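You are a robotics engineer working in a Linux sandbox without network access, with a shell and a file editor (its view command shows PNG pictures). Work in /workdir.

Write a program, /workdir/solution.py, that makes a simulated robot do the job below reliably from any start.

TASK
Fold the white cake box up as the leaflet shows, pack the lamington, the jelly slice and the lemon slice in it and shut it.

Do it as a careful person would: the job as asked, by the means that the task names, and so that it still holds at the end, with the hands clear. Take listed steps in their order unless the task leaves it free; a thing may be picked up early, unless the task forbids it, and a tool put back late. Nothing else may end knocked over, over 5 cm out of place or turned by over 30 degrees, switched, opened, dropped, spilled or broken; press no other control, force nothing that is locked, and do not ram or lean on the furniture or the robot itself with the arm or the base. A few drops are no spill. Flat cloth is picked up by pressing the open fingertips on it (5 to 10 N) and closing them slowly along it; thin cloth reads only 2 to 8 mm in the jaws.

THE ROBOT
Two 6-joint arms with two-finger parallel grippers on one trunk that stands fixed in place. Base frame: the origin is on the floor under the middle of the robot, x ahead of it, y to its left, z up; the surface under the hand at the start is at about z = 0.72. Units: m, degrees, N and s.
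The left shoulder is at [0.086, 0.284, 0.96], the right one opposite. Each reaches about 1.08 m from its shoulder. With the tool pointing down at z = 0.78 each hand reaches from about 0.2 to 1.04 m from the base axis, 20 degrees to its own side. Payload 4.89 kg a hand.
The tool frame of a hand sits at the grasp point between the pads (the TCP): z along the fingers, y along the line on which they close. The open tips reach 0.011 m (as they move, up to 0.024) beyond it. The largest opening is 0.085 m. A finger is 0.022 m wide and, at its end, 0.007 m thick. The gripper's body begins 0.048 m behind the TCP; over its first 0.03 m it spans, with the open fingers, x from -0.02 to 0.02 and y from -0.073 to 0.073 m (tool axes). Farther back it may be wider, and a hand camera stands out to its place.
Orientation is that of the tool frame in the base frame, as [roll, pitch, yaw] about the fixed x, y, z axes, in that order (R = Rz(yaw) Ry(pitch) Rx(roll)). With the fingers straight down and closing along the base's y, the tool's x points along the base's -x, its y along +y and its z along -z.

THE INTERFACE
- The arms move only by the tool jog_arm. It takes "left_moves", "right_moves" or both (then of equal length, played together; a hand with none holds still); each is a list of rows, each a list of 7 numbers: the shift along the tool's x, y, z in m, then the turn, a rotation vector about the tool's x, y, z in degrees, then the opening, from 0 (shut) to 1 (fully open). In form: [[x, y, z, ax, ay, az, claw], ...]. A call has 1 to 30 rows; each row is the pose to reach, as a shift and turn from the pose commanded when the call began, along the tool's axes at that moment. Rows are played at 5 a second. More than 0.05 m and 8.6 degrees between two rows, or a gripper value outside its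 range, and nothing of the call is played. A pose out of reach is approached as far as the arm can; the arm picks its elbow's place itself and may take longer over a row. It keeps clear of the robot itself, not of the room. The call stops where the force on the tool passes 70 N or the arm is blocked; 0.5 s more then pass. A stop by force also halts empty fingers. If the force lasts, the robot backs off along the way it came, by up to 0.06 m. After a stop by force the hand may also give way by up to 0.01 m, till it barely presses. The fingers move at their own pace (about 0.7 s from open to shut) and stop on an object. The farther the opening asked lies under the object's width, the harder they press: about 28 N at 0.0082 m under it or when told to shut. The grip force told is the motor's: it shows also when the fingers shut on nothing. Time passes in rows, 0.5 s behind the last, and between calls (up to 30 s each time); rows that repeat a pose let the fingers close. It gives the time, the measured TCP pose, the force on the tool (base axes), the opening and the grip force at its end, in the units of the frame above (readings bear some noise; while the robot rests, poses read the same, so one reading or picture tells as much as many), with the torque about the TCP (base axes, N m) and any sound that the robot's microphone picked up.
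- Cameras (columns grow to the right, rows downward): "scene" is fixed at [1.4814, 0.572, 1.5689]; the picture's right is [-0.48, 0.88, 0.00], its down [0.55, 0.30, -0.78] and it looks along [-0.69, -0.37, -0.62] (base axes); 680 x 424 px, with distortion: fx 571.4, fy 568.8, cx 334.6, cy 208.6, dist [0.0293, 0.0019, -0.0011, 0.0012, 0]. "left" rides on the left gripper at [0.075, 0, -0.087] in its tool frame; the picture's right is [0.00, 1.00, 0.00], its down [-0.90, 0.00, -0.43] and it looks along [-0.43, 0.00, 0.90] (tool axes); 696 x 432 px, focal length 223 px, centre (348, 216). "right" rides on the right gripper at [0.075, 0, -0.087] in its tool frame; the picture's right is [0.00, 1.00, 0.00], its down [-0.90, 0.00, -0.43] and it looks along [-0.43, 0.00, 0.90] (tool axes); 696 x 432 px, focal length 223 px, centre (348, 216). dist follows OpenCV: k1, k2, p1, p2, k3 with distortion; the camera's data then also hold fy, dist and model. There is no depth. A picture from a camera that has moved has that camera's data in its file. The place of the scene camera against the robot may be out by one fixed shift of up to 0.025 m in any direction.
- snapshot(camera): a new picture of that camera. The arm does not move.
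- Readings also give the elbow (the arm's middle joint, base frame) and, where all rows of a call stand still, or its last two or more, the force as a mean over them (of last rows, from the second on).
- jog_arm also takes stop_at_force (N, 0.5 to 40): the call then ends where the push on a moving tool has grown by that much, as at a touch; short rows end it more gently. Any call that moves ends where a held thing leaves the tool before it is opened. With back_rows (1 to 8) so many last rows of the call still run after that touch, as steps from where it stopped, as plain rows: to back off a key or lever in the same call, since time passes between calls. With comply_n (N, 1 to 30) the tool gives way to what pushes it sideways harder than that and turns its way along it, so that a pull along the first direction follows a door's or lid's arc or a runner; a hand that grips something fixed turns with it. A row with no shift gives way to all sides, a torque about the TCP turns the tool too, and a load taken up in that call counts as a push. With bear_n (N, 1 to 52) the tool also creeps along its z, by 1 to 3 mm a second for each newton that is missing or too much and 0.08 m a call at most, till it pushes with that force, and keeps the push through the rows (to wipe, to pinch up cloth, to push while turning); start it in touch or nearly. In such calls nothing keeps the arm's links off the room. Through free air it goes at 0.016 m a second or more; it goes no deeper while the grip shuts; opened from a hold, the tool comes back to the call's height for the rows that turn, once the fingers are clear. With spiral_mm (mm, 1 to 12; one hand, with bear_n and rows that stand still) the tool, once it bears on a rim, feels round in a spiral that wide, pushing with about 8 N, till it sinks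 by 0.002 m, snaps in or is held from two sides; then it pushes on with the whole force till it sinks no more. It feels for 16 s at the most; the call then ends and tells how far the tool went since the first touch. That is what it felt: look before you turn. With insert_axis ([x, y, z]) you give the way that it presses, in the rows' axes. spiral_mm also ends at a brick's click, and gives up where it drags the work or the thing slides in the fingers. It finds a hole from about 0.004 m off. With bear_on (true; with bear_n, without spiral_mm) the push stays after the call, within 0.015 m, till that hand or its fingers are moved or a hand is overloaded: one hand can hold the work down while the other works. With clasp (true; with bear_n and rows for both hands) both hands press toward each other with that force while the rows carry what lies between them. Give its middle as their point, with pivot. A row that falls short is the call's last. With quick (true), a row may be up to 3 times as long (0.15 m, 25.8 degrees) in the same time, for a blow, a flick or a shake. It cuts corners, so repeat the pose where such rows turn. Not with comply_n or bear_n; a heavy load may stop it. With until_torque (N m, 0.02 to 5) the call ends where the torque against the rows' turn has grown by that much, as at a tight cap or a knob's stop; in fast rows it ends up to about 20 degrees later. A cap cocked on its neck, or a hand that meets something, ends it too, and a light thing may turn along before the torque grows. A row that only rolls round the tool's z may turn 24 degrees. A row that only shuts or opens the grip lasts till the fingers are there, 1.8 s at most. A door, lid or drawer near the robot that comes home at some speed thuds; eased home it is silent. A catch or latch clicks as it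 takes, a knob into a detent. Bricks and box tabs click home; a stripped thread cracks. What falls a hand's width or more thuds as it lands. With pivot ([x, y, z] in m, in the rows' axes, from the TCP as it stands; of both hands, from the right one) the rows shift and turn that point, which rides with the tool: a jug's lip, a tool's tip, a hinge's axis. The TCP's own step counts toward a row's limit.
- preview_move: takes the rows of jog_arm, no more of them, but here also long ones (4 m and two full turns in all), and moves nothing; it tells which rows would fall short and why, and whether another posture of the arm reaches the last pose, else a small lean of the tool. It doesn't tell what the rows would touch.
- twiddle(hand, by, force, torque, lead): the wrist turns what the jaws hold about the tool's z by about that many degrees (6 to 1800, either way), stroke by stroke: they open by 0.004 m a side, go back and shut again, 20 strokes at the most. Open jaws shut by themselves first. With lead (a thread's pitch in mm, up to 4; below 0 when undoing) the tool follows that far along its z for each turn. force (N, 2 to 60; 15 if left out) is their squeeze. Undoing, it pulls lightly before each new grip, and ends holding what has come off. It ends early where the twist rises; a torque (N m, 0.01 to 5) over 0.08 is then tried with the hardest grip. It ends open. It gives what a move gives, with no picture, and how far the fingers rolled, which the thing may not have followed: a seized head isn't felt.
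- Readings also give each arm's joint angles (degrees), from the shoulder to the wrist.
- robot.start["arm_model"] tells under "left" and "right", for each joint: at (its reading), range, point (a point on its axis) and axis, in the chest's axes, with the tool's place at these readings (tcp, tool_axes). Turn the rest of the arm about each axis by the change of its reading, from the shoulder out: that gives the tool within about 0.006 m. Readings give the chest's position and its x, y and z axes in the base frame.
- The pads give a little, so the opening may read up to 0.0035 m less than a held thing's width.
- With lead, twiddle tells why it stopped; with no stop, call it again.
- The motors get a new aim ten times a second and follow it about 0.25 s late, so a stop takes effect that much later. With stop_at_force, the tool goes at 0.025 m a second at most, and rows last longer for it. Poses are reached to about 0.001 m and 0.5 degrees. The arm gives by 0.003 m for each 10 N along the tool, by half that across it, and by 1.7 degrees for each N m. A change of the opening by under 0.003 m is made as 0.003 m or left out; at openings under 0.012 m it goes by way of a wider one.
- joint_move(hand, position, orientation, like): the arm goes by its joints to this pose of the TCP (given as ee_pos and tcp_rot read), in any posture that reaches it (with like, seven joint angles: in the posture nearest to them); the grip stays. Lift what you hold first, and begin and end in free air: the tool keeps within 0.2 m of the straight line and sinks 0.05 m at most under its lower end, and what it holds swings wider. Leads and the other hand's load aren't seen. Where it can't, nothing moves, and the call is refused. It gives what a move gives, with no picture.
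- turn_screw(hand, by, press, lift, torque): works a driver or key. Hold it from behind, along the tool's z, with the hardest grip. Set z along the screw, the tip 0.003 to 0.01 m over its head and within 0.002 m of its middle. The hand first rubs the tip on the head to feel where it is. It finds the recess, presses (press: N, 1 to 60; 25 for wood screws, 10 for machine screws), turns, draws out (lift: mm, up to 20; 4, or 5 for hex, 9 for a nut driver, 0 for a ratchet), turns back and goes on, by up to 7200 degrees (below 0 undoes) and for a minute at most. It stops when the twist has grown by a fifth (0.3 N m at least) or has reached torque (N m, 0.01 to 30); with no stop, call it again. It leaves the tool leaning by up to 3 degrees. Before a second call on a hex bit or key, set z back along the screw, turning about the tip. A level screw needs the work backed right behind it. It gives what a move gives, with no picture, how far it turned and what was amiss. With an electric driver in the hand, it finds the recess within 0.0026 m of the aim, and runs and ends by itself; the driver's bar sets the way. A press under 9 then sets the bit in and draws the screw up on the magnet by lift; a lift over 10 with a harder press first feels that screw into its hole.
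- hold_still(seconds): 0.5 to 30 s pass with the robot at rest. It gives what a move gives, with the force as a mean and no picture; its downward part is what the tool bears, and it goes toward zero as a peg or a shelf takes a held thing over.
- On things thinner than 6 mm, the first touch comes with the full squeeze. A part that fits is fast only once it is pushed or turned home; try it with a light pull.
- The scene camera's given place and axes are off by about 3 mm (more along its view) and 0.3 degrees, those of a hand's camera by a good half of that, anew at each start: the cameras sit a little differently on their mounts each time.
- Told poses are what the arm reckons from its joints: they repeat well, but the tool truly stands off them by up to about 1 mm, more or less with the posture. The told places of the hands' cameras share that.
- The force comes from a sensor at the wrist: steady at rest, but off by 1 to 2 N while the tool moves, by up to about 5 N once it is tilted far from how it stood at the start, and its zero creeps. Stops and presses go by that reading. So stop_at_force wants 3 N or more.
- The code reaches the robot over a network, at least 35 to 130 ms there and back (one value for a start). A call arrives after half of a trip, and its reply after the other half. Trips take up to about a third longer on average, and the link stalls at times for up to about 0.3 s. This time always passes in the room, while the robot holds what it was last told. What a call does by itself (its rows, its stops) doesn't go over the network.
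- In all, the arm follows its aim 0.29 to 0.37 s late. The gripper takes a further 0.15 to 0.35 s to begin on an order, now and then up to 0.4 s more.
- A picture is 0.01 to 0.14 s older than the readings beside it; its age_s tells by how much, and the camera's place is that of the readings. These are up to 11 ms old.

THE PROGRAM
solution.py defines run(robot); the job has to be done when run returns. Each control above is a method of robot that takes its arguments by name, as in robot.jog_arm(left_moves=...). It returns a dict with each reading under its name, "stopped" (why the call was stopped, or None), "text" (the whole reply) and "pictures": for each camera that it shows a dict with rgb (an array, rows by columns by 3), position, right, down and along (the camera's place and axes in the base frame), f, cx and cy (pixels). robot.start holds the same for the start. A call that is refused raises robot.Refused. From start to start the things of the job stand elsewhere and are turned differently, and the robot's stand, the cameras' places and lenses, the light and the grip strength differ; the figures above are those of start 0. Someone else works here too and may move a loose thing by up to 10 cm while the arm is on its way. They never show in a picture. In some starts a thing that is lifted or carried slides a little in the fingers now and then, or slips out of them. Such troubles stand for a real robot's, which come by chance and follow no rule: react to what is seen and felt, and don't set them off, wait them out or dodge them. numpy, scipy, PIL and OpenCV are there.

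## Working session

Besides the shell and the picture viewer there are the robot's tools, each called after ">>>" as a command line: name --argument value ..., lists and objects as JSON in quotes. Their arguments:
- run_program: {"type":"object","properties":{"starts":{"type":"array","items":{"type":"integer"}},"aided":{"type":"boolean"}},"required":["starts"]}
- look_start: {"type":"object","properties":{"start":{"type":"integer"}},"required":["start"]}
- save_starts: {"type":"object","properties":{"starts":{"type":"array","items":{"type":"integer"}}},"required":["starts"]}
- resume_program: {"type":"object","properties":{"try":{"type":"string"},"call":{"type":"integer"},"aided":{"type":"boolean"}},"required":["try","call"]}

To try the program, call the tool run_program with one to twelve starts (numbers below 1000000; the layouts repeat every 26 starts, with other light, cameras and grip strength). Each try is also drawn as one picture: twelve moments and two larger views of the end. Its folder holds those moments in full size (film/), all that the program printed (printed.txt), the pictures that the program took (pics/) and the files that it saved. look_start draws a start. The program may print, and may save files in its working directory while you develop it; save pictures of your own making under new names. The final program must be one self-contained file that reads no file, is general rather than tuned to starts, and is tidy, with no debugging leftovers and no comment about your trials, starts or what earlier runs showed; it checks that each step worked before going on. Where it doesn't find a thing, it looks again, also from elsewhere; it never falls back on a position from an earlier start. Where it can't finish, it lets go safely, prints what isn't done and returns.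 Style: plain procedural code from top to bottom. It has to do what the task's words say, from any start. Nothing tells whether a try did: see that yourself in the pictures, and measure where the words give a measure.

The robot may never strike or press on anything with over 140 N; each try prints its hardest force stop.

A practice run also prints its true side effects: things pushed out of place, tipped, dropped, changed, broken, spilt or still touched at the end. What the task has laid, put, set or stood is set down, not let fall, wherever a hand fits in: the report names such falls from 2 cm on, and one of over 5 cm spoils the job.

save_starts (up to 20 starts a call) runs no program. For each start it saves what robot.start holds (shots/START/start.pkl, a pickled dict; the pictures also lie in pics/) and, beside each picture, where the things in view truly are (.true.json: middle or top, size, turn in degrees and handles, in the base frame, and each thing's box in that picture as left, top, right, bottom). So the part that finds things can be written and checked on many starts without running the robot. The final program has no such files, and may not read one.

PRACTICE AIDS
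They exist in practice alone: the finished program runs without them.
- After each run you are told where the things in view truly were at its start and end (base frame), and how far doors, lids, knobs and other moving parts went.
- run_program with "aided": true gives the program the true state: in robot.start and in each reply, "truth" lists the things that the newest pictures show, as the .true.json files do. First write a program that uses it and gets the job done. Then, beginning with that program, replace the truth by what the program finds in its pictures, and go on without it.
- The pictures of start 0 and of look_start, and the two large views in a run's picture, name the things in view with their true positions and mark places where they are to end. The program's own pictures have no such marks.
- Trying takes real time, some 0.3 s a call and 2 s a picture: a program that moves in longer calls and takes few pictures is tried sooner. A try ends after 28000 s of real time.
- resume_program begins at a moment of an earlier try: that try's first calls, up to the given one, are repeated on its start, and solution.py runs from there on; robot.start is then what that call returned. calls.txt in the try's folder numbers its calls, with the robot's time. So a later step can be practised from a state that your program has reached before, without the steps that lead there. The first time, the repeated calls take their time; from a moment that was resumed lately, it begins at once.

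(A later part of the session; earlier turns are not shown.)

```bash
cd /workdir && cat parts/f_lid.py parts/f_pack.py parts/f_room.py parts/f_zmain.py
```

```text
# ---------------------------------------------------------------- the lid

NOSE_X = -HALF_X - WALL - LID


def flap_grip(wall, lid, flap, yaw, gap=0.0, depth=18.0):
    """The pose that has the flap between the pads at these folds, with their ends this far from its crease."""
    point = on_panel("flap", (NOSE_X - depth, 0), {"back wall": wall, "lid": lid, "flap": flap})
    taut = np.array([-cosd(wall), 0, sind(wall)])
    return pose_at(point + taut, yaw, (wall + lid + flap - 90, 0, 0), gap / JAW)


def raising_paths(yaw):
    """The ways of the fingers onto the flap, up with it, and back to let it go."""
    flap = S.folds["flap"]
    onto = [flap_grip(0, 0, flap, yaw, 28, 60), flap_grip(0, 0, flap, yaw, 28)]
    up = [flap_grip(wall, lid, flap - unbent, yaw) for wall, lid, unbent in
          ((0, 0, 0), (8, 2, 0), (18, 2, 0), (28, 2, 0), (38, 2, 0), (48, 2, 0), (58, 2, 4), (68, 2, 8), (79, 2, 13), (90, 3, 18))]
    return onto, up, [flap_grip(48, 2, flap, yaw, 40), flap_grip(48, 2, flap, yaw, 40, 60)]


def raising_job(name):
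    ways = [(0, yaw, sum(raising_paths(yaw), [])) for yaw in (90, -90)]
    return ways, presses([(0, 30, 0), (0, 30, 30), (0, 30, -30), (1, 10, 0)]), standing_card({name: 45}, {name: 90, "lid": 8})


def raise_back_wall(name):
    """Take the flap and draw the lid and the back wall upright, so that the wall's crease is made."""
    hand, yaw = set_up(name, 25)
    onto, up, off = raising_paths(yaw)
    glide([{hand: onto[0]}])
    stroke(hand, onto[1:], step=10.0)
    stroke(hand, up[:1] * 4)
    stroke(hand, up[1:], step=12.0)
    note("  raise", force(hand), S.last[hand + "_width"] * 1000, truth_folds())
    dwell(4)
    stroke(hand, up[-2:4:-1], step=15.0)
    stroke(hand, off[:1] * 3)
    stroke(hand, off[1:], step=12.0)
    finish(hand, name, {name: 36})


def on_lid(wall, lid, back=0.0):
    """The lid's outer face, this far back from its nose, as distance out from the back crease and height."""
    x, _, z = on_panel("lid", (NOSE_X + back, 0), {"back wall": wall, "lid": lid}, 0)
    return np.array([-HALF_X - x, z])


def shutting_paths(skew, along):
    """The ways of the fingers that push the lid over, tuck its flap in, and bring it down."""
    pad = pad_poses("back wall", skew, along)
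    rest = S.folds["back wall"]
    over = [pad(*on_lid(rest, 0) + [30, -14], 80, 10)]
    over += [pad(*on_lid(wall, lid) - [2.5, 14], 80, 10) for wall, lid in zip(np.linspace(rest, 90, 7), (0, 1, 2, 2, 3, 4, 5))]
    over += [pad(*on_lid(90, lid, 30), 80, lean) for lid, lean in ((6, 10), (15, 8), (25, 8), (35, 8), (46, 10), (57, 12))]
    tuck = [pad(*on_lid(90, 58, 30), 52, 12)]
    for lid, flap in ((60, 72), (63, 86), (66, 100), (70, 110), (73, 114), (77.5, 110)):
        rear = on_lid(90, lid, 30)
        x, _, z = on_panel("flap", (NOSE_X - 22, 0), {"back wall": 90, "lid": lid, "flap": flap}, 0)
        span = rear - [-HALF_X - x, z]
        tuck.append(pad(*rear, np.linalg.norm(span), -bearing(span)))
    down = [pad(*on_lid(90, lid, 29), gap, lean) for lid, gap, lean in
            ((78.5, 38, -22), (80, 46, -12), (83, 56, -2), (88, 66, 4), (91, 66, 6))]
    return over, tuck, down


def shutting_job(name):
    """The lid is worked near its middle, while the other hand presses on the front wall's top near a corner."""
    ways = [(0.3 * abs(along), (skew, along), sum(shutting_paths(skew, along), []))
            for along in (0, 12, -12, 24, -24) for skew in (90, -90)]
    rows = np.array([(0.1 * lean, HALF_X + 6.5, sy * 62, WALL + CARD + 7 * sind(lean), yaw, ahead, sy * lean, 0)
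                     for sy in SIDE for yaw in (0, 180) for lean in (30, 37, 44) for ahead in (0, 8)])
    poses = pose_at(rows[:, 1:4], rows[:, 4], rows[:, 5:])
    card = standing_card(*({"back wall": 90, "lid": lid} for lid in range(0, 70, 10)), only=("lid", "flap", "left wing", "right wing"))
    return ways, (rows[:, 0], np.stack([poses, poses + [0, 0, 30, 0, 0, 0, 0]], 1)), card


def shut_lid(name):
    """Bring the lid over with its wings inside the sides, tuck the flap in behind the front wall and press it home."""
    hand, style = set_up(name, 30)
    over, tuck, down = shutting_paths(*style)
    glide([{hand: over[0]}])
    stroke(hand, over[1:], step=10.0)
    note("  over", force(hand), truth_folds())
    stroke(hand, tuck[:1] * 2)
    stroke(hand, tuck[1:])
    note("  tuck", force(hand), truth_folds())
    stroke(hand, down)
    dwell(4)
    note("  down", force(hand), truth_folds())
    stroke(hand, [raised(down[-1], 150)], step=10.0)
    finish(hand, name, {"back wall": 90, "lid": 90, "flap": 88})


# ---------------------------------------------------------------- the cakes

CAKE_OPEN, CAKE_SHUT, CAKE_FREE = 54.0, 33.5, 45.0     # gaps: astride a cake, holding it gently, letting it go in the box
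CAKE_LEANS = (0, 12, -12, 24, -24, 33, -33, 41, -41, 48, -48)
# The fingers need room beside each cake, so the first goes crosswise and the others side by side behind it.
SLOTS = dict(zip(CAKES, ([(31, 0, 90), (31, 28, 90), (31, -28, 90)], [(-34, 31, 0)], [(-34, -31, 0)])))


def astride(hand, places, base, skews, gap, card, touched):
    """Poses with the fingers astride a cake at one of these places: the poses, their lean and skew, their room, the places."""
    styles = [(place, flip + skew, lean, skew) for place in places for flip in (0, 180) for skew in skews for lean in CAKE_LEANS]
    poses = np.array([pose_at((base + 6 + 11 * abs(sind(lean))) * UP - 10 * sind(lean) * heading(yaw), yaw,
                              lean * heading(yaw), CAKE_SHUT / JAW, place=place) for place, yaw, lean, _ in styles])
    poses[:, 6] = gap / JAW
    arm = arm_spheres(hand, np.stack([poses, raised(poses, 120)], 1).reshape(-1, 7))
    room = np.minimum(room_clearance(arm, touched), clearance(arm, card) + 12).reshape(-1, 2).min(1)
    places, _, leans, skews = map(np.array, zip(*styles))
    return SimpleNamespace(poses=poses, leans=leans, skews=skews, room=room, places=places)


def packing_plan(_, enough=np.inf):
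    """How to take the next cake and where to set it down, in the layout that suits all the cakes left; None if there is none."""
    card, names = standing_card(), [name for name in CAKES if name not in S.packed]
    picks = {(name, hand): astride(hand, [S.blocks[name][0]], S.blocks[name][1], (0, 10, -10, 20, -20), CAKE_OPEN, card, (name, "board"))
             for name in names for hand in HANDS}
    plans = []
    for layout in [S.layout] if S.packed else range(0, 360, 90):
        frame, choices = (*to_base((-2, 0, 0))[:2], S.box[2] + layout), []
        for name in names:
            slots = [(*to_base((x, y, 0), frame)[:2], frame[2] + yaw) for x, y, yaw in SLOTS[name]]
            options = []
            for hand in HANDS:
                pick, drop = picks[name, hand], astride(hand, slots, CARD + 1, (0,), CAKE_FREE, card, ())
                tilt = np.abs(pick.leans[:, None] - drop.leans)
                ease = pick.room.clip(max=20) - 0.1 * np.abs(pick.leans) - 0.2 * np.abs(pick.skews)
                score = drop.room.clip(max=15) + (ease[:, None] - 0.4 * tilt if enough == np.inf else 0)
                score = np.where((pick.room[:, None] > 0) & (drop.room > 0) & (tilt < 25), score, -1000)
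                i, j = np.unravel_index(score.argmax(), score.shape)
                options.append(SimpleNamespace(score=score[i, j], name=name, hand=hand, layout=layout, pick=pick.poses[i],
                                               drop=drop.poses[j], slot=drop.places[j], lean=pick.leans[i], skew=pick.skews[i], tilt=tilt[i, j]))
            choices.append(max(options, key=lambda option: option.score))
        choices[0].score = min(choice.score for choice in choices)
        plans.append(choices[0])
    best = max(plans, key=lambda plan: plan.score)
    return best if best.score > -1000 else None


def with_gap(pose, gap):
    return np.array([*pose[:6], gap / JAW])


def holds_cake(hand):
    return S.last[hand + "_gripper_force"] > 1.0 and S.last[hand + "_width"] * 1000 > CAKE_SHUT - 4


def carry(hand, goal, lean):
    """Lift the cake no higher than the card on its way asks, and bring it over the goal."""
    card = standing_card()
    way = np.linspace(S.pose[hand][:2], goal[:2], 20)
    near = np.linalg.norm(card.data[:, None, :2] - way, axis=2).min(1) < 70
    height = max(card.data[near, 2].max(initial=0) - S.table, WALL + CARD) + 50 + 20 * abs(sind(lean))
    glide([{hand: raised(S.pose[hand], height)}], speed=20.0)
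    travel({hand: with_gap(raised(goal, height), CAKE_SHUT)}, height, speed=25.0)


def set_down(hand, pose, gap):
    """Lower the cake and let go of it, unless it meets something on the way; tell whether it got there."""
    pose = with_gap(pose, CAKE_SHUT)
    stroke(hand, [raised(pose, S.pose[hand][2] - S.table)])
    stopped = stroke(hand, [pose + [0, 0, 10, 0, 0, 0, 0]], step=4.0, stop_at_force=5) or stroke(hand, [pose], step=2.0, stop_at_force=5)
    note("  set down", stopped, force(hand), S.pose[hand][2] - pose[2])
    if stopped and S.pose[hand][2] > pose[2] + 14:
        return False
    stroke(hand, [with_gap(S.pose[hand], gap)] * 4)
    S.carrier = None
    return True


def pack_cake(step):
    """Take the next cake gently by its long sides and set it down in the box."""
    for _ in range(5):
        plan = make_room(step)
        name, hand, planned = plan.name, plan.hand, S.blocks[plan.name][0]
        note(name, round(plan.score), hand, "layout", plan.layout, "lean", plan.lean, "skew", plan.skew, "tilt", plan.tilt)
        travel({hand: raised(drawn_back(plan.pick, 100), 105), other(hand): parked(other(hand))})
        if not see_cake(name, [hand]):
            find_cake(name)
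        elif apart(planned, S.blocks[name][0]) < 15:
            break
    else:
        raise Failed(f"the {name} could not be reached")
    pick = shifted(plan.pick, planned, S.blocks[name][0])
    glide([{hand: drawn_back(pick, 55)}], speed=20.0)
    if stroke(hand, [pick], step=4.0, stop_at_force=4):
        raise Failed(f"the fingers met something at the {name}")
    stroke(hand, [with_gap(pick, CAKE_SHUT)] * 4)
    note("  grip", S.last[hand + "_width"] * 1000, S.last[hand + "_gripper_force"], force(hand))
    if not holds_cake(hand):
        raise Failed(f"the {name} was not between the fingers")
    S.carrier, box = hand, S.box
    del S.obstacles[name]
    try:
        carry(hand, plan.drop, plan.lean)
        if not (holds_cake(hand) and see_box([hand]) and apart(box, S.box) < 15):
            raise Failed(f"the {name} or the box was not where it should be")
        if not set_down(hand, shifted(plan.drop, box, S.box), CAKE_FREE):
            raise Failed(f"the {name} met something in the box")
    except Failed:
        if holds_cake(hand):
            carry(hand, pick, plan.lean)
            set_down(hand, pick, CAKE_OPEN)
        raise
    S.layout, S.blocks[name] = plan.layout, (plan.slot + S.box - box, CARD)
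    glide([{hand: raised(S.pose[hand], 150)}], speed=20.0)
    if not see_cake(name, [hand]):
        find_cake(name)
    if in_box(S.blocks[name][0]):
        S.packed.append(name)
        note_obstacles()


# ---------------------------------------------------------------- making room

def grabs():
    """Poses that take the box along: a pinch on a standing side or, while there is none, a press on its floor."""
    poses = []
    for lean, side, skew in itertools.product((0, 20, -20, 35, -35, 45, -45), SIDE.values(), (90, -90)):
        name = f"{side} side"
        _, crease, outward, _ = PANELS[name]
        if S.folds.get(name, 0) > 65:
            point = on_panel(name, crease + (WALL - 15) * heading(outward)[:2], S.folds)
            poses.append(pose_at(point, outward + skew, lean * heading(outward + 90) + (90 - S.folds[name]) * heading(outward)))
    if poses:
        return np.array(poses), True
    costs, poses = presses([(0, -40, 0)])
    return poses[costs.argsort(), 0], False


def way_room(places):
    """At each place of the box, its room from the things about, the robot and the table's edge."""
    points = placed(np.vstack([on_panel(name, PANEL_GRIDS[name][::9], S.folds) for name in PANELS]), places)
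    floor = placed(on_panel("floor", PANELS["floor"][3], {}), places)
    room = [tree.query(points, distance_upper_bound=80)[0].min(1) - 20 for tree in S.obstacles.values()]
    return np.min(room + [on_table(points).min(1) + 120, on_table(floor).min(1) + 10, points[..., 0].min(1) - 200], 0)


def plan_move(goal):
    """The hand and the pose with which the box can be slid straight to this place, or None."""
    places = np.linspace(S.box, goal, int(apart(S.box, goal) / 25) + 2)
    room = way_room(places)
    poses, pinch = grabs()
    if room.min() < min(room[0] - 1, 0) or not pinch and goal[2] != S.box[2]:
        return None
    best = (3, None)
    for hand in HANDS:
        aside = arm_spheres(other(hand), parked(other(hand)))
        for rank, pose in enumerate(poses):
            path = [shifted(pose, S.box, place) for place in places]
            arm = arm_spheres(hand, [raised(path[0], 120), *path, raised(path[-1], 120)])
            room = min(path_clearance(arm).min(), mutual_clearance(arm, aside).min(), 20,
                       clearance(arm, standing_card(), FINGER_SPHERES)[:2].min() + 10)
            if room > best[0]:
                best = (room, (hand, pose, pinch))
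            if room == 20:
                break
    return best[1]


def steps_with_room(name, place):
    """How many steps in a row, from this one on, the hands would have room for with the box at this place."""
    box, folds, count = S.box, dict(S.folds), 0
    S.box = place
    for later in list(STEPS)[list(STEPS).index(name):]:
        choice = STEPS[later].plan(later, 8)
        if choice is None or choice.score < 8:
            break
        set_folds(STEPS[later].after)
        count += 1
    S.box, S.folds = box, {}
    set_folds(folds)
    return count


def better_place(name):
    """The place to slide the box to so that most steps have room, with the way to do it; None if there is none."""
    places = place_grid((640, 0, S.box[2]), (240, 360, 120), (30, 40, 15))
    places = places[way_room(places) > 0]
    cost = np.linalg.norm(places[:, :2] - (540, 0), axis=1) + 0.25 * apart(S.box, places)
    best, left, effort = (0, None), len(STEPS) - list(STEPS).index(name), 0
    for place in places[cost.argsort()]:
        if best[0] == left or effort > (150 if best[0] else 700):
            break
        if way_room(np.linspace(S.box, place, 8)).min() < min(way_room(S.box[None])[0] - 1, 0):
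            continue
        count = steps_with_room(name, place)
        effort += count + 1
        move = plan_move(place) if count > best[0] else None
        if move:
            best = (count, (place, *move))
    note("better place", name, S.box, best[0], "of", left, effort, best[1] and best[1][:2])
    return best[1]


def slide_box(goal, hand, pose, pinch):
    """Slide the box over the table to the goal, unless it turns out to have been moved already."""
    planned = S.box
    travel({hand: with_gap(raised(pose, 115), 26 * pinch), other(hand): parked(other(hand))})
    if not see_box([hand]):
        return find_box()
    if apart(planned, S.box) > 10:
        return None
    pose = shifted(pose, planned, S.box)
    stroke(hand, [with_gap(raised(pose, 115), 26 * pinch)])
    touched = stroke(hand, [with_gap(pose, 26) if pinch else pose + [0, 0, 5, 0, 0, 0, 0]], stop_at_force=6)
    pose[2] -= 0 if pinch else 4
    if not touched:
        stroke(hand, [pose] * 4, step=2.0)
    if touched or pinch and not 1.5 < S.last[hand + "_width"] * 1000 < 6:
        raise Failed("the box could not be taken along")
    start, S.box = S.box, goal
    stroke(hand, [shifted(pose, start, place) for place in np.linspace(start, goal, 12)], step=12.0)
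    stroke(hand, [with_gap(S.pose[hand], 26 * pinch)] * 3)
    glide([{hand: raised(S.pose[hand], S.over)}])
    return find_box(None, hand)


def make_room(name):
    """Plan a step, after sliding the box to where the hands have room for it if they have none here."""
    for _ in range(4):
        choice = STEPS[name].plan(name, 5)
        move = None if choice and choice.score >= 5 else better_place(name)
        if move is None:
            break
        slide_box(*move)
    choice = STEPS[name].plan(name)
    if choice is None:
        raise Failed("the hands have no room")
    return choice


# ---------------------------------------------------------------- the leaflet's steps

def two_handed(job, work, after, need):
    """A step: its planner, its worker, how the creases stand after it, and the fold at which its panel is good."""
    return SimpleNamespace(plan=lambda name, enough=np.inf: choose_hands(job(name), enough), work=work, after=after, need=need)


STEPS = {
    **{name: two_handed(flat_job, fold_flat_panel, {name: 84}, 77) for name in ("left side", "right side")},
    **{name: two_handed(ear_job, fold_ear, {name: 88}, 80) for name in EARS},
    "inner wall": two_handed(roll_job, roll_front_wall, TRAY, 90),
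    **{name: two_handed(flat_job, fold_flat_panel, {name: 91}, 84) for name in ("left wing", "right wing")},
    "flap": two_handed(flat_job, fold_flat_panel, {"flap": 66}, 55),
    "back wall": two_handed(raising_job, raise_back_wall, {"back wall": 36}, 22),
    "cakes": SimpleNamespace(plan=packing_plan, work=pack_cake, after={}),
    "lid": two_handed(shutting_job, shut_lid, {"back wall": 90, "lid": 90, "flap": 88}, 84),
}


def is_done(name):
    return len(S.packed) == len(CAKES) if name == "cakes" else S.folds.get(name, 0) >= STEPS[name].need


def clear_hands():
    """Open the fingers a little and lift both hands straight off whatever they touch."""
    let_go()
    S.carrier = None
    for hand in HANDS:
        S.pose[hand] = measured_pose(hand)
        gap = S.last[hand + "_width"] * 1000
        if S.pose[hand][2] < S.table + S.over and 1.5 < gap < CAKE_FREE:
            stroke(hand, [with_gap(S.pose[hand], max(gap + 10, 26))] * 4)
    glide([{hand: raised(S.pose[hand], S.over) for hand in HANDS}], speed=15.0)


def begin(robot):
    S.robot, S.last, S.table = robot, robot.start, 720.0
    S.mounts = {camera: np.zeros(6) for camera in CAMERAS}
    S.obstacles, S.folds, S.fixed, S.packed = {}, {}, set(), []
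    S.holding = S.carrier = None
    read_arm_model(robot.start)
    S.pose = {hand: np.array([0, 0, 0, 0, 0, 0, 1.0]) for hand in HANDS}
    S.pose = {hand: measured_pose(hand) for hand in HANDS}
    set_folds({})


def do_steps():
    """Do the steps in their order, each again till it is seen to have worked."""
    for name, step in STEPS.items():
        for _ in range(9 if name == "cakes" else 4):
            if is_done(name):
                break
            try:
                step.work(name)
            except Failed as trouble:
                print(f"{name}: {trouble}")
                clear_hands()
                find_box(name if name in PANELS else None)
        if not is_done(name):
            raise Failed(f"{name} did not come right")


def run(robot):
    begin(robot)
    try:
        survey()
        if not any(calibrate_close() for _ in range(3)):
            raise Failed("the blank could not be made out from close by")
        do_steps()
        print("The box is folded, packed and shut.")
    except Failed as trouble:
        print(f"Stopped: {trouble}. Not done: {', '.join(name for name in STEPS if not is_done(name))}.")
    clear_hands()
    glide([{hand: raised(S.pose[hand], 300) for hand in HANDS}])
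```

```bash
cd /workdir && cat parts/d_eyes.py parts/d_things.py
```

```text
# ---------------------------------------------------------------- pictures

BLOOM = 0.45         # pixels by which a white face seems to outgrow its edge


def make_view(camera, picture):
    """A picture with its camera, a measure of how much each pixel looks like card, and a mask of the robot."""
    rgb = picture["rgb"].astype(np.float32)
    red, green, blue = cv2.split(cv2.GaussianBlur(rgb, (0, 0), 0.7))
    view = SimpleNamespace(
        camera=camera, rgb=rgb, position=1000 * np.array(picture["position"]),
        axes=np.array([picture["right"], picture["down"], picture["along"]]),
        focal=np.array([picture["f"], picture.get("fy", picture["f"])]), centre=np.array([picture["cx"], picture["cy"]]),
        dist=picture.get("dist", [0.0] * 5), light=green + blue, pale=np.log((green + blue + 20) * (green + 10) / (red + 10)))
    view.free = ~robot_mask(view)
    grey = (red < 1.25 * green) & (blue > 0.68 * green) & (blue < 1.35 * green)
    view.white = np.where(grey & (green > 0.42 * np.percentile(green[view.free], 98)), 1, -1).astype(np.float32) * view.free
    return view


def robot_mask(view):
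    height, width = view.light.shape
    pixels = np.stack(np.meshgrid(np.arange(2, width, 4), np.arange(2, height, 4)), -1)
    rays = np.concatenate([(pixels - view.centre) / view.focal, np.ones((*pixels.shape[:2], 1))], -1) @ view.axes
    rays /= np.linalg.norm(rays, axis=-1, keepdims=True)
    covered = np.zeros(rays.shape[:2], bool)
    for hand in HANDS:
        arm = arm_spheres(hand, S.pose[hand])
        first = HAND_SPHERES if hand == view.camera else 0
        centres, radii = arm.centres[0, first:] - view.position, arm.radii[first:] + (25 if view.camera == "scene" else 5)
        along = rays @ centres.T
        covered |= ((along > 0) & ((centres ** 2).sum(1) - along ** 2 < radii ** 2)).any(-1)
    covered = cv2.resize(covered.astype(np.uint8), (width, height), interpolation=cv2.INTER_NEAREST)
    if view.camera != "scene":
        grip = S.pose[view.camera][6]
        notch, top = (0, -0.08) if view.camera == S.carrier else (max(0.3 * grip - 0.03, 0), 0.05)
        fingers = both_halves([(top + 2.2 * notch, 0), (top, notch), (top, 0.13 + 0.4 * grip), (0.83, 1.6), (1.2, 1.6)])
        cv2.fillPoly(covered, [(np.fliplr(fingers) * view.focal + view.centre).astype(np.int32)], 1)
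    return covered > 0


def eye(view):
    """The camera's place and axes, corrected for the way it sits on its mount."""
    mount = S.mounts[view.camera]
    return view.position + mount[:3] @ view.axes, turn_about(mount[3:], 1).T @ view.axes


def project(view, points):
    """The pixels of points of the base frame; what lies behind the camera lands far outside the picture."""
    position, axes = eye(view)
    x, y, depth = np.moveaxis((points - position) @ axes.T, -1, 0)
    x, y = x / np.maximum(depth, 1.0), y / np.maximum(depth, 1.0)
    if any(view.dist):
        k1, k2, p1, p2, k3 = view.dist
        square = np.minimum(x * x + y * y, 2.0)
        radial = 1 + square * (k1 + square * (k2 + square * k3))
        x, y = x * radial + 2 * p1 * x * y + p2 * (square + 2 * x * x), y * radial + 2 * p2 * x * y + p1 * (square + 2 * y * y)
    return np.stack([np.where(depth > 1.0, x, 50.0), y], -1) * view.focal + view.centre - 0.5


def sample(image, pixels):
    """The image's values at these pixels (rows of them), and zero outside it."""
    if not pixels.size:
        return np.zeros(pixels.shape[:-1] + image.shape[2:])
    return cv2.remap(np.asarray(image, np.float32), pixels.astype(np.float32), None, cv2.INTER_LINEAR)


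def placed(points, places):
    """Points of a thing, for each of many places (x, y, yaw) of it on the table."""
    cos, sin = cosd(places[:, 2:]), sind(places[:, 2:])
    x, y, z = points.T
    return np.stack([places[:, :1] + cos * x - sin * y, places[:, 1:2] + sin * x + cos * y, S.table + z + 0 * cos], -1)


def place_grid(middle, reach, step):
    return np.stack(np.meshgrid(*[np.arange(-r, r + s / 2, s) + m for m, r, s in zip(middle, reach, step)]), -1).reshape(-1, 3)


def best_place(probes, places):
    """The place at which most probes agree; a probe is a view, an image of it, points of a thing and their weights."""
    score = np.zeros(len(places))
    for view, image, points, weights in probes:
        for k in range(0, len(places), 8000):
            score[k:k + 8000] += sample(image, project(view, placed(points, places[k:k + 8000]))) @ weights
    return places[score.argmax()], score.max()


def fit_edges(views, shape, values, spread, searches=(12, 6, 3, 3)):
    """Adjust values (with this prior spread) till the white edges of a shape lie on those in the pictures.

    shape(values) gives a function that lists the edges for a view: points, outward steps and, if asked, which show.
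    Gives the values and, for each view, which of its edge points show and which were found.
    """
    start, values, spread = np.array(values, float), np.array(values, float), np.array(spread, float)
    for search in searches:
        edges, found = shape(values), []
        for view in views:
            points, outward, shows = edges(view, True)
            pixels = project(view, points)
            normals = edge_normals(view, points, outward, pixels)
            offsets, seen = find_edges(view, pixels, normals, search, shows)
            found.append(SimpleNamespace(pixels=pixels, normals=normals, offsets=offsets, shows=seen, hit=np.isfinite(offsets)))
        slopes = []
        for k, step in enumerate(0.02 * np.minimum(spread, 10)):
            edges = shape(values + step * (np.arange(len(values)) == k))
            slopes.append(np.concatenate([((project(view, edges(view, False)[0][f.hit]) - f.pixels[f.hit]) * f.normals[f.hit]).sum(1)
                                          for view, f in zip(views, found)]) / step)
        slopes, offsets = np.transpose(slopes), np.concatenate([f.offsets[f.hit] for f in found])
        change = np.zeros(len(values))
        for scale in np.geomspace(search, max(search / 8, 0.5), 8):
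            weights = 1 / (1 + ((offsets - slopes @ change) / scale) ** 2) ** 2
            normal = slopes.T @ (slopes * weights[:, None]) + np.diag(spread ** -2)
            change = np.linalg.solve(normal, slopes.T @ (weights * offsets) + (start - values) / spread ** 2)
        values += change
    shape(values)
    for f in found:
        f.hit = np.abs(np.nan_to_num(f.offsets, nan=9.0)) < 1.5
    return values, found


def edge_normals(view, points, outward, pixels):
    """In the picture, the unit vectors that point out across edges; outward holds each edge's direction and its outside."""
    along = project(view, points + outward[:, 0]) - pixels
    normals = along[:, ::-1] * [1, -1] / np.maximum(np.linalg.norm(along, axis=1, keepdims=True), 1e-9)
    return normals * np.sign(((project(view, points + outward[:, 1]) - pixels) * normals).sum(1, keepdims=True))


def find_edges(view, pixels, normals, search, shows):
    """How far along each normal the picture steps from card to something else (or NaN), and which could be looked at."""
    ticks = np.arange(-search - 3, search + 3.1, 0.5)
    line = pixels[:, None] + normals[:, None] * ticks[:, None]
    seen = shows & (sample(view.free, line[:, np.abs(ticks) <= 4]).min(1, initial=1) > 0.99)
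    sideways = normals[:, None, ::-1] * [1.2, -1.2]
    pale, light = (sum(sample(image, line + k * sideways) for k in (-1, 0, 1)) / 3 for image in (view.pale, view.light))
    drop = (pale[:, :-4] - pale[:, 4:]) * (sample(view.free, line[:, 4:]) > 0.99)
    peak = (drop[:, 4:-4] * (1 - 0.5 * np.abs(ticks[6:-6]) / search)).argmax(1) + 6
    rows = np.arange(len(pixels))[:, None]
    around = peak[:, None] + np.arange(-4, 5)
    fall = np.maximum(light[rows, around - 1] - light[rows, around + 1], 0) ** 2 + 1e-6
    offsets = (fall * ticks[around]).sum(1) / fall.sum(1) - BLOOM
    return np.where(seen & (drop[rows[:, 0], peak - 2] > 0.15), offsets, np.nan), seen


# ---------------------------------------------------------------- seeing the box

def outline_points(outline, pitch):
    """Points along an outline, each with the direction of its edge and the outward one."""
    outline = np.array(outline, float)
    turn = np.sign(cv2.contourArea(outline.astype(np.float32), oriented=True))
    rows = []
    for a, b in zip(outline, np.roll(outline, -1, 0)):
        length = np.linalg.norm(b - a)
        count, (x, y) = int(length / pitch), (b - a) / length
        rows += [[(*(a + (b - a) * (k + 1) / (count + 1)), 0), (x, y, 0), (turn * y, -turn * x, 0)] for k in range(count)]
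    return np.array(rows)


def blank_chart():
    """The flat blank at a pixel per mm, each panel with its number, and the edge points of each panel."""
    chart = np.full((700, 700), -1, np.int32)
    for number, (_, _, _, outline) in enumerate(PANELS.values()):
        cv2.fillPoly(chart, [np.round(16 * (np.array(outline) + 350)).astype(np.int32)], number, shift=4)
    edges = {}
    for name, (_, _, _, outline) in PANELS.items():
        rows = outline_points(outline, 7.0)
        beyond = np.round(rows[:, 0] + 1.4 * rows[:, 2] + 350).astype(int)
        edges[name] = rows, chart[beyond[:, 1], beyond[:, 0]] >= 0
    return chart, edges


CHART, PANEL_EDGES = blank_chart()
EDGE_PANEL = np.concatenate([[name] * len(rows) for name, (rows, _) in PANEL_EDGES.items()])
EDGE_CREASE = np.concatenate([crease for _, crease in PANEL_EDGES.values()])


def first_card(frames, position, points):
    """How far the first card lies along the lines from a place through points, as a share of their length."""
    nearest = np.full(len(points), np.inf)
    for number, (turn, shift) in enumerate(frames):
        origin, rays = (position - shift) @ turn, (points - position) @ turn
        for depth in (0, CARD):
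            share = (depth - origin[2]) / np.where(np.abs(rays[:, 2]) < 1e-6, 1e-6, rays[:, 2])
            spot = np.clip(np.round(origin[:2] + share[:, None] * rays[:, :2] + 350), 0, 699).astype(int)
            nearest = np.where((share > 0) & (CHART[spot[:, 1], spot[:, 0]] == number), np.minimum(nearest, share), nearest)
    return nearest


def box_edges(place, folds):
    """The function that lists the edges of the box's white faces for a view."""
    frames = [(turn_about(UP, place[2]) @ turn, to_base(shift, place)) for turn, shift in (panel_frame(name, folds) for name in PANELS)]
    rows = np.concatenate([PANEL_EDGES[name][0] @ turn.T for name, (turn, _) in zip(PANELS, frames)])
    counts = [len(PANEL_EDGES[name][0]) for name in PANELS]
    normal = np.repeat([turn[:, 2] for turn, _ in frames], counts, 0)
    middle = rows[:, 0] + np.repeat([shift for _, shift in frames], counts, 0) + normal * CARD / 2

    def edges(view, test):
        position = eye(view)[0]
        distance = np.linalg.norm(position - middle, axis=1, keepdims=True)
        sight = (position - middle) / distance
        facing = (sight * normal).sum(1, keepdims=True)
        across = np.cross(rows[:, 1], sight)
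        across *= np.sign((across * rows[:, 2]).sum(1, keepdims=True)) / np.linalg.norm(across, axis=1, keepdims=True)
        points = middle + CARD / 2 * np.where(EDGE_CREASE[:, None], across, normal * np.sign(facing))
        if not test:
            return points, None, None
        pixel = distance / view.focal[0]
        open_view = first_card(frames, position, points - 1.5 * across) > 1 - 5 / np.maximum(np.abs(facing[:, 0]), 0.3) / distance[:, 0]
        behind = first_card(frames, position, points + (1 + 1.5 * pixel) * across)
        rim = ~EDGE_CREASE & (CARD * (sight * rows[:, 2]).sum(1) > 0.9 * pixel[:, 0]) & (behind > 0.98)
        return points, np.stack([rows[:, 1], across], 1), open_view & (np.abs(facing[:, 0]) > 0.12) & (np.isinf(behind) | rim)
    return edges


def box_probes(views, gap):
    """Probes for the box as it is thought to stand: card just inside its outline, none just outside."""
    edges, probes = box_edges(S.box, S.folds), []
    for view in views:
        points, outward, shows = edges(view, True)
        points, across = points[shows][::3], outward[shows][::3, 1]
        probes.append((view, view.white, to_box(np.vstack([points - gap * across, points + gap * across])), np.repeat([1, -1], len(points))))
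    return probes


def search_blank(views):
    """The place of the flat blank, anywhere before the robot."""
    rows = np.concatenate([rows for rows, _ in PANEL_EDGES.values()])[~EDGE_CREASE][::4]
    points = np.vstack([rows[:, 0] - 18 * rows[:, 2], rows[:, 0] + 18 * rows[:, 2]])
    points[:, 2] = CARD
    on_card = CHART[(points[:, 1] + 350).astype(int), (points[:, 0] + 350).astype(int).clip(0)] >= 0
    probes = [(view, view.white, points, np.where(on_card, 1 / on_card.mean(), -1 / (1 - on_card.mean()))) for view in views]
    place, _ = best_place(probes, place_grid((675, 0, 0), (400, 475, 176), (25, 25, 8)))
    return best_place(probes, place_grid(place, (30, 30, 8), (5, 5, 1)))[0]


def share_found(found, panel=None):
    """Of the box's edges that should show, or those of one panel: the share that was found, and their number."""
    meant = np.ones(len(EDGE_PANEL), bool) if panel is None else EDGE_PANEL == panel
    shows = sum(np.sum(f.shows & meant) for f in found)
    return sum(np.sum(f.hit & meant) for f in found) / max(shows, 1), shows


def calibrate(views):
    """Fit the flat blank's place and the mounts of the cameras to pictures from many sides."""
    def shape(values):
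        S.box, S.mounts = values[:3], dict(zip(CAMERAS, values[3:].reshape(3, 6)))
        return box_edges(S.box, S.folds)

    spread = [30, 30, 10] + [1.5, 1.5, 2, 0.15, 0.15, 0.15] * 2 + [15, 15, 15, 0.3, 0.3, 0.3]
    return fit_edges(views, shape, [*S.box] + [0] * 18, spread, (16, 10, 6, 3, 3))[1]


def fit_box(views, searches):
    """Fit the box's place and the folds of the panels that stand free."""
    names = [name for name, fold in S.folds.items() if fold > 2 and name not in S.fixed]

    def shape(values):
        S.box = values[:3]
        S.folds.update(zip(names, values[3:]))
        return box_edges(S.box, S.folds)

    return fit_edges(views, shape, [*S.box, *(S.folds[name] for name in names)], [3, 3, 1] + [3] * len(names), searches)[1]


def support(views, change):
    """How well the pictures agree with the box after this change of its folds."""
    edges, total = box_edges(S.box, {**S.folds, **change}), 0.0
    for view in views:
        points, outward, shows = edges(view, True)
        pixels = project(view, points)
        offsets, seen = find_edges(view, pixels, edge_normals(view, points, outward, pixels), 4, shows)
        total += np.nansum(np.maximum(1 - (offsets / 3.5) ** 2, 0)) - 0.4 * seen.sum()
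    return total


# ---------------------------------------------------------------- seeing the other things

# Length, width and height of the blocks on the table.
BLOCKS = {"lamington": (70, 38, 26), "jelly slice": (70, 38, 25), "lemon slice": (70, 38, 23), "board": (100, 240, 10)}
CAKES = list(BLOCKS)[:3]
BOARD_TOP = BLOCKS["board"][2]
# The leaflet leans back; in its frame x is the way that it faces.
LEAFLET = np.array([[96, 210, 2], [96, -210, 2], [-38, -210, 265], [-38, 210, 265]], float)


def tints(view, blur=0.7):
    """For each pixel: red over green and green over blue, both as logarithms."""
    red, green, blue = cv2.split(np.log(cv2.GaussianBlur(view.rgb, (0, 0), blur) + 5))
    return red - green, green - blue


def likeness(name, view):
    """For each pixel, from 0 to 1, how much it looks like this block."""
    red, yellow = tints(view)
    if name == "lamington":
        level = np.log(view.light + 20)
        speckle = cv2.medianBlur(np.abs(level - cv2.GaussianBlur(level, (0, 0), 2.5)), 5)
        like = np.clip(speckle / 0.06, 0, 1) * np.clip((0.62 - np.add(*tints(view, 1.2))) / 0.25, 0, 1)
    else:
        like = {"jelly slice": (red - 2 * yellow + 0.1) / 0.9, "lemon slice": (yellow - red - 0.15) / 0.3,
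                "board": (yellow - red + 0.2) / 0.25}[name]
    return np.where(view.free, np.clip(like, 0, 1), 0.2)


def block_probes(name, views, base, gap, near=None):
    """Probes just inside and outside a block's outline; near a known place they allow for the sides that show."""
    length, width, height = BLOCKS[name]
    rows = outline_points(both_halves([(length / 2, width / 2), (-length / 2, width / 2)]), 2 + gap)
    edge, out = rows[:, 0] + (base + height) * UP, rows[:, 2]
    probes = []
    for view in views:
        rim = edge.copy()
        if near is not None:
            rim[((to_box(eye(view)[0], near) - edge) * out).sum(1) > 0, 2] = base
        probes.append((view, likeness(name, view), np.vstack([edge - gap * out, rim + gap * out]), np.repeat([1, -1], len(edge)) / len(edge)))
    return probes


def search_block(name, views, base, middle, reach):
    """The place of a block that stands at this height within reach of a point, and how plainly the best view shows it."""
    places = place_grid((*middle[:2], 0), (reach, reach, 82.5), (10, 10, 15))
    place, _ = best_place(block_probes(name, views, base, 9), places[on_table(places[:, :2]) > -20])
    for gap, span, step in ((5, (12, 12, 15), (3, 3, 3)), (1.2, (4, 4, 4), (0.5, 0.5, 1))):
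        place, _ = best_place(block_probes(name, views, base, gap, place), place_grid(place, span, step))
    return place, max(best_place([probe], place[None])[1] for probe in block_probes(name, views, base, 6, place))


def leaflet_edges(place):
    """The function that lists the edges of the leaflet for a view."""
    corners = to_base(LEAFLET, place)
    share = np.linspace(0.04, 0.96, 24)[:, None]
    points = np.vstack([a + (b - a) * share for a, b in zip(corners, np.roll(corners, -1, 0))])
    along = np.repeat(np.roll(corners, -1, 0) - corners, len(share), 0)
    along /= np.linalg.norm(along, axis=1, keepdims=True)
    outward = np.stack([along, -np.roll(along, -len(share), 0)], 1)
    return lambda view, test: (points, outward, np.ones(len(points), bool))


def search_leaflet(views):
    """The place of the leaflet: the one white sheet of its size besides the blank."""
    points, outward, _ = leaflet_edges((0, 0, 0))(None, True)
    points, outward = to_box(points[::3], (0, 0, 0)), outward[::3, 1]
    points = np.vstack([points - 60 * outward, points - 20 * outward, points + 25 * outward])
    probes = [(view, view.white, points, np.repeat([0.5, 0.5, -1], len(outward))) for view in views]
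    places = place_grid((800, 0, 0), (450, 600, 175), (25, 25, 10))
    place, _ = best_place(probes, places[on_table(places[:, :2]) > 0])
    place, _ = best_place(probes, place_grid(place, (30, 30, 10), (6, 6, 2)))
    place, found = fit_edges(views, leaflet_edges, place, (20, 20, 8))
    return place, sum(f.hit.sum() for f in found)


def find_table(views):
    """The near right and far left corners of the table's top, which has the colour that lies round the blank."""
    cells = place_grid((800, 0, 0), (700, 900, 0), (10, 10, 1)).reshape(-1, 141, 3) + [0, 0, S.table]
    hues = []
    for view in views:
        pixels = project(view, cells)
        red, yellow = (sample(tint, pixels) for tint in tints(view, 1.5))
        hues.append(np.where((sample(view.free, pixels) > 0.99) & (red + yellow > 0.35), np.arctan2(yellow, red), np.nan))
    hues = np.array(hues)
    by_blank = np.linalg.norm(cells - to_base((0, 0, 0)), axis=2) < 250
    votes = np.nansum(np.sign(0.22 - np.abs(hues - np.nanmedian(hues[:, by_blank]))), 0)
    parts, _ = ndimage.label(ndimage.binary_opening(votes > 0, iterations=3))
    top = np.ma.array(cells[..., :2], mask=np.repeat(~np.isin(parts, parts[by_blank & (parts > 0)])[..., None], 2, 2))
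    return np.array([[np.ma.median(end(top[..., k], 1 - k)) for k in (0, 1)] for end in (np.ma.min, np.ma.max)])


def on_table(points):
    """How far each point lies inside the table's edges."""
    return np.minimum(points[..., :2] - S.corners[0], S.corners[1] - points[..., :2]).min(-1)


def note_obstacles():
    """Search trees of the leaflet with its stand, and of the board with the cakes that lie about."""
    share = np.linspace(0, 1, 22)[:, None]
    sheet = np.vstack([np.linspace(a, b, 30) for a, b in zip(LEAFLET[0] * share + LEAFLET[3] * (1 - share),
                                                             LEAFLET[1] * share + LEAFLET[2] * (1 - share))])
    S.obstacles = {"leaflet": cKDTree(to_base(np.vstack([sheet, sheet[::3] * [1.4, 1, 0] - [38, 0, 0]]), S.leaflet))}
    for name, (place, base) in S.blocks.items():
        length, width, height = BLOCKS[name]
        if name not in S.packed:
            top = np.mgrid[-length / 2:length / 2:11j, -width / 2:width / 2:complex(width // 9 + 1), :1].reshape(3, -1).T
            S.obstacles[name] = cKDTree(to_base(top + (base + height) * UP, place))
```

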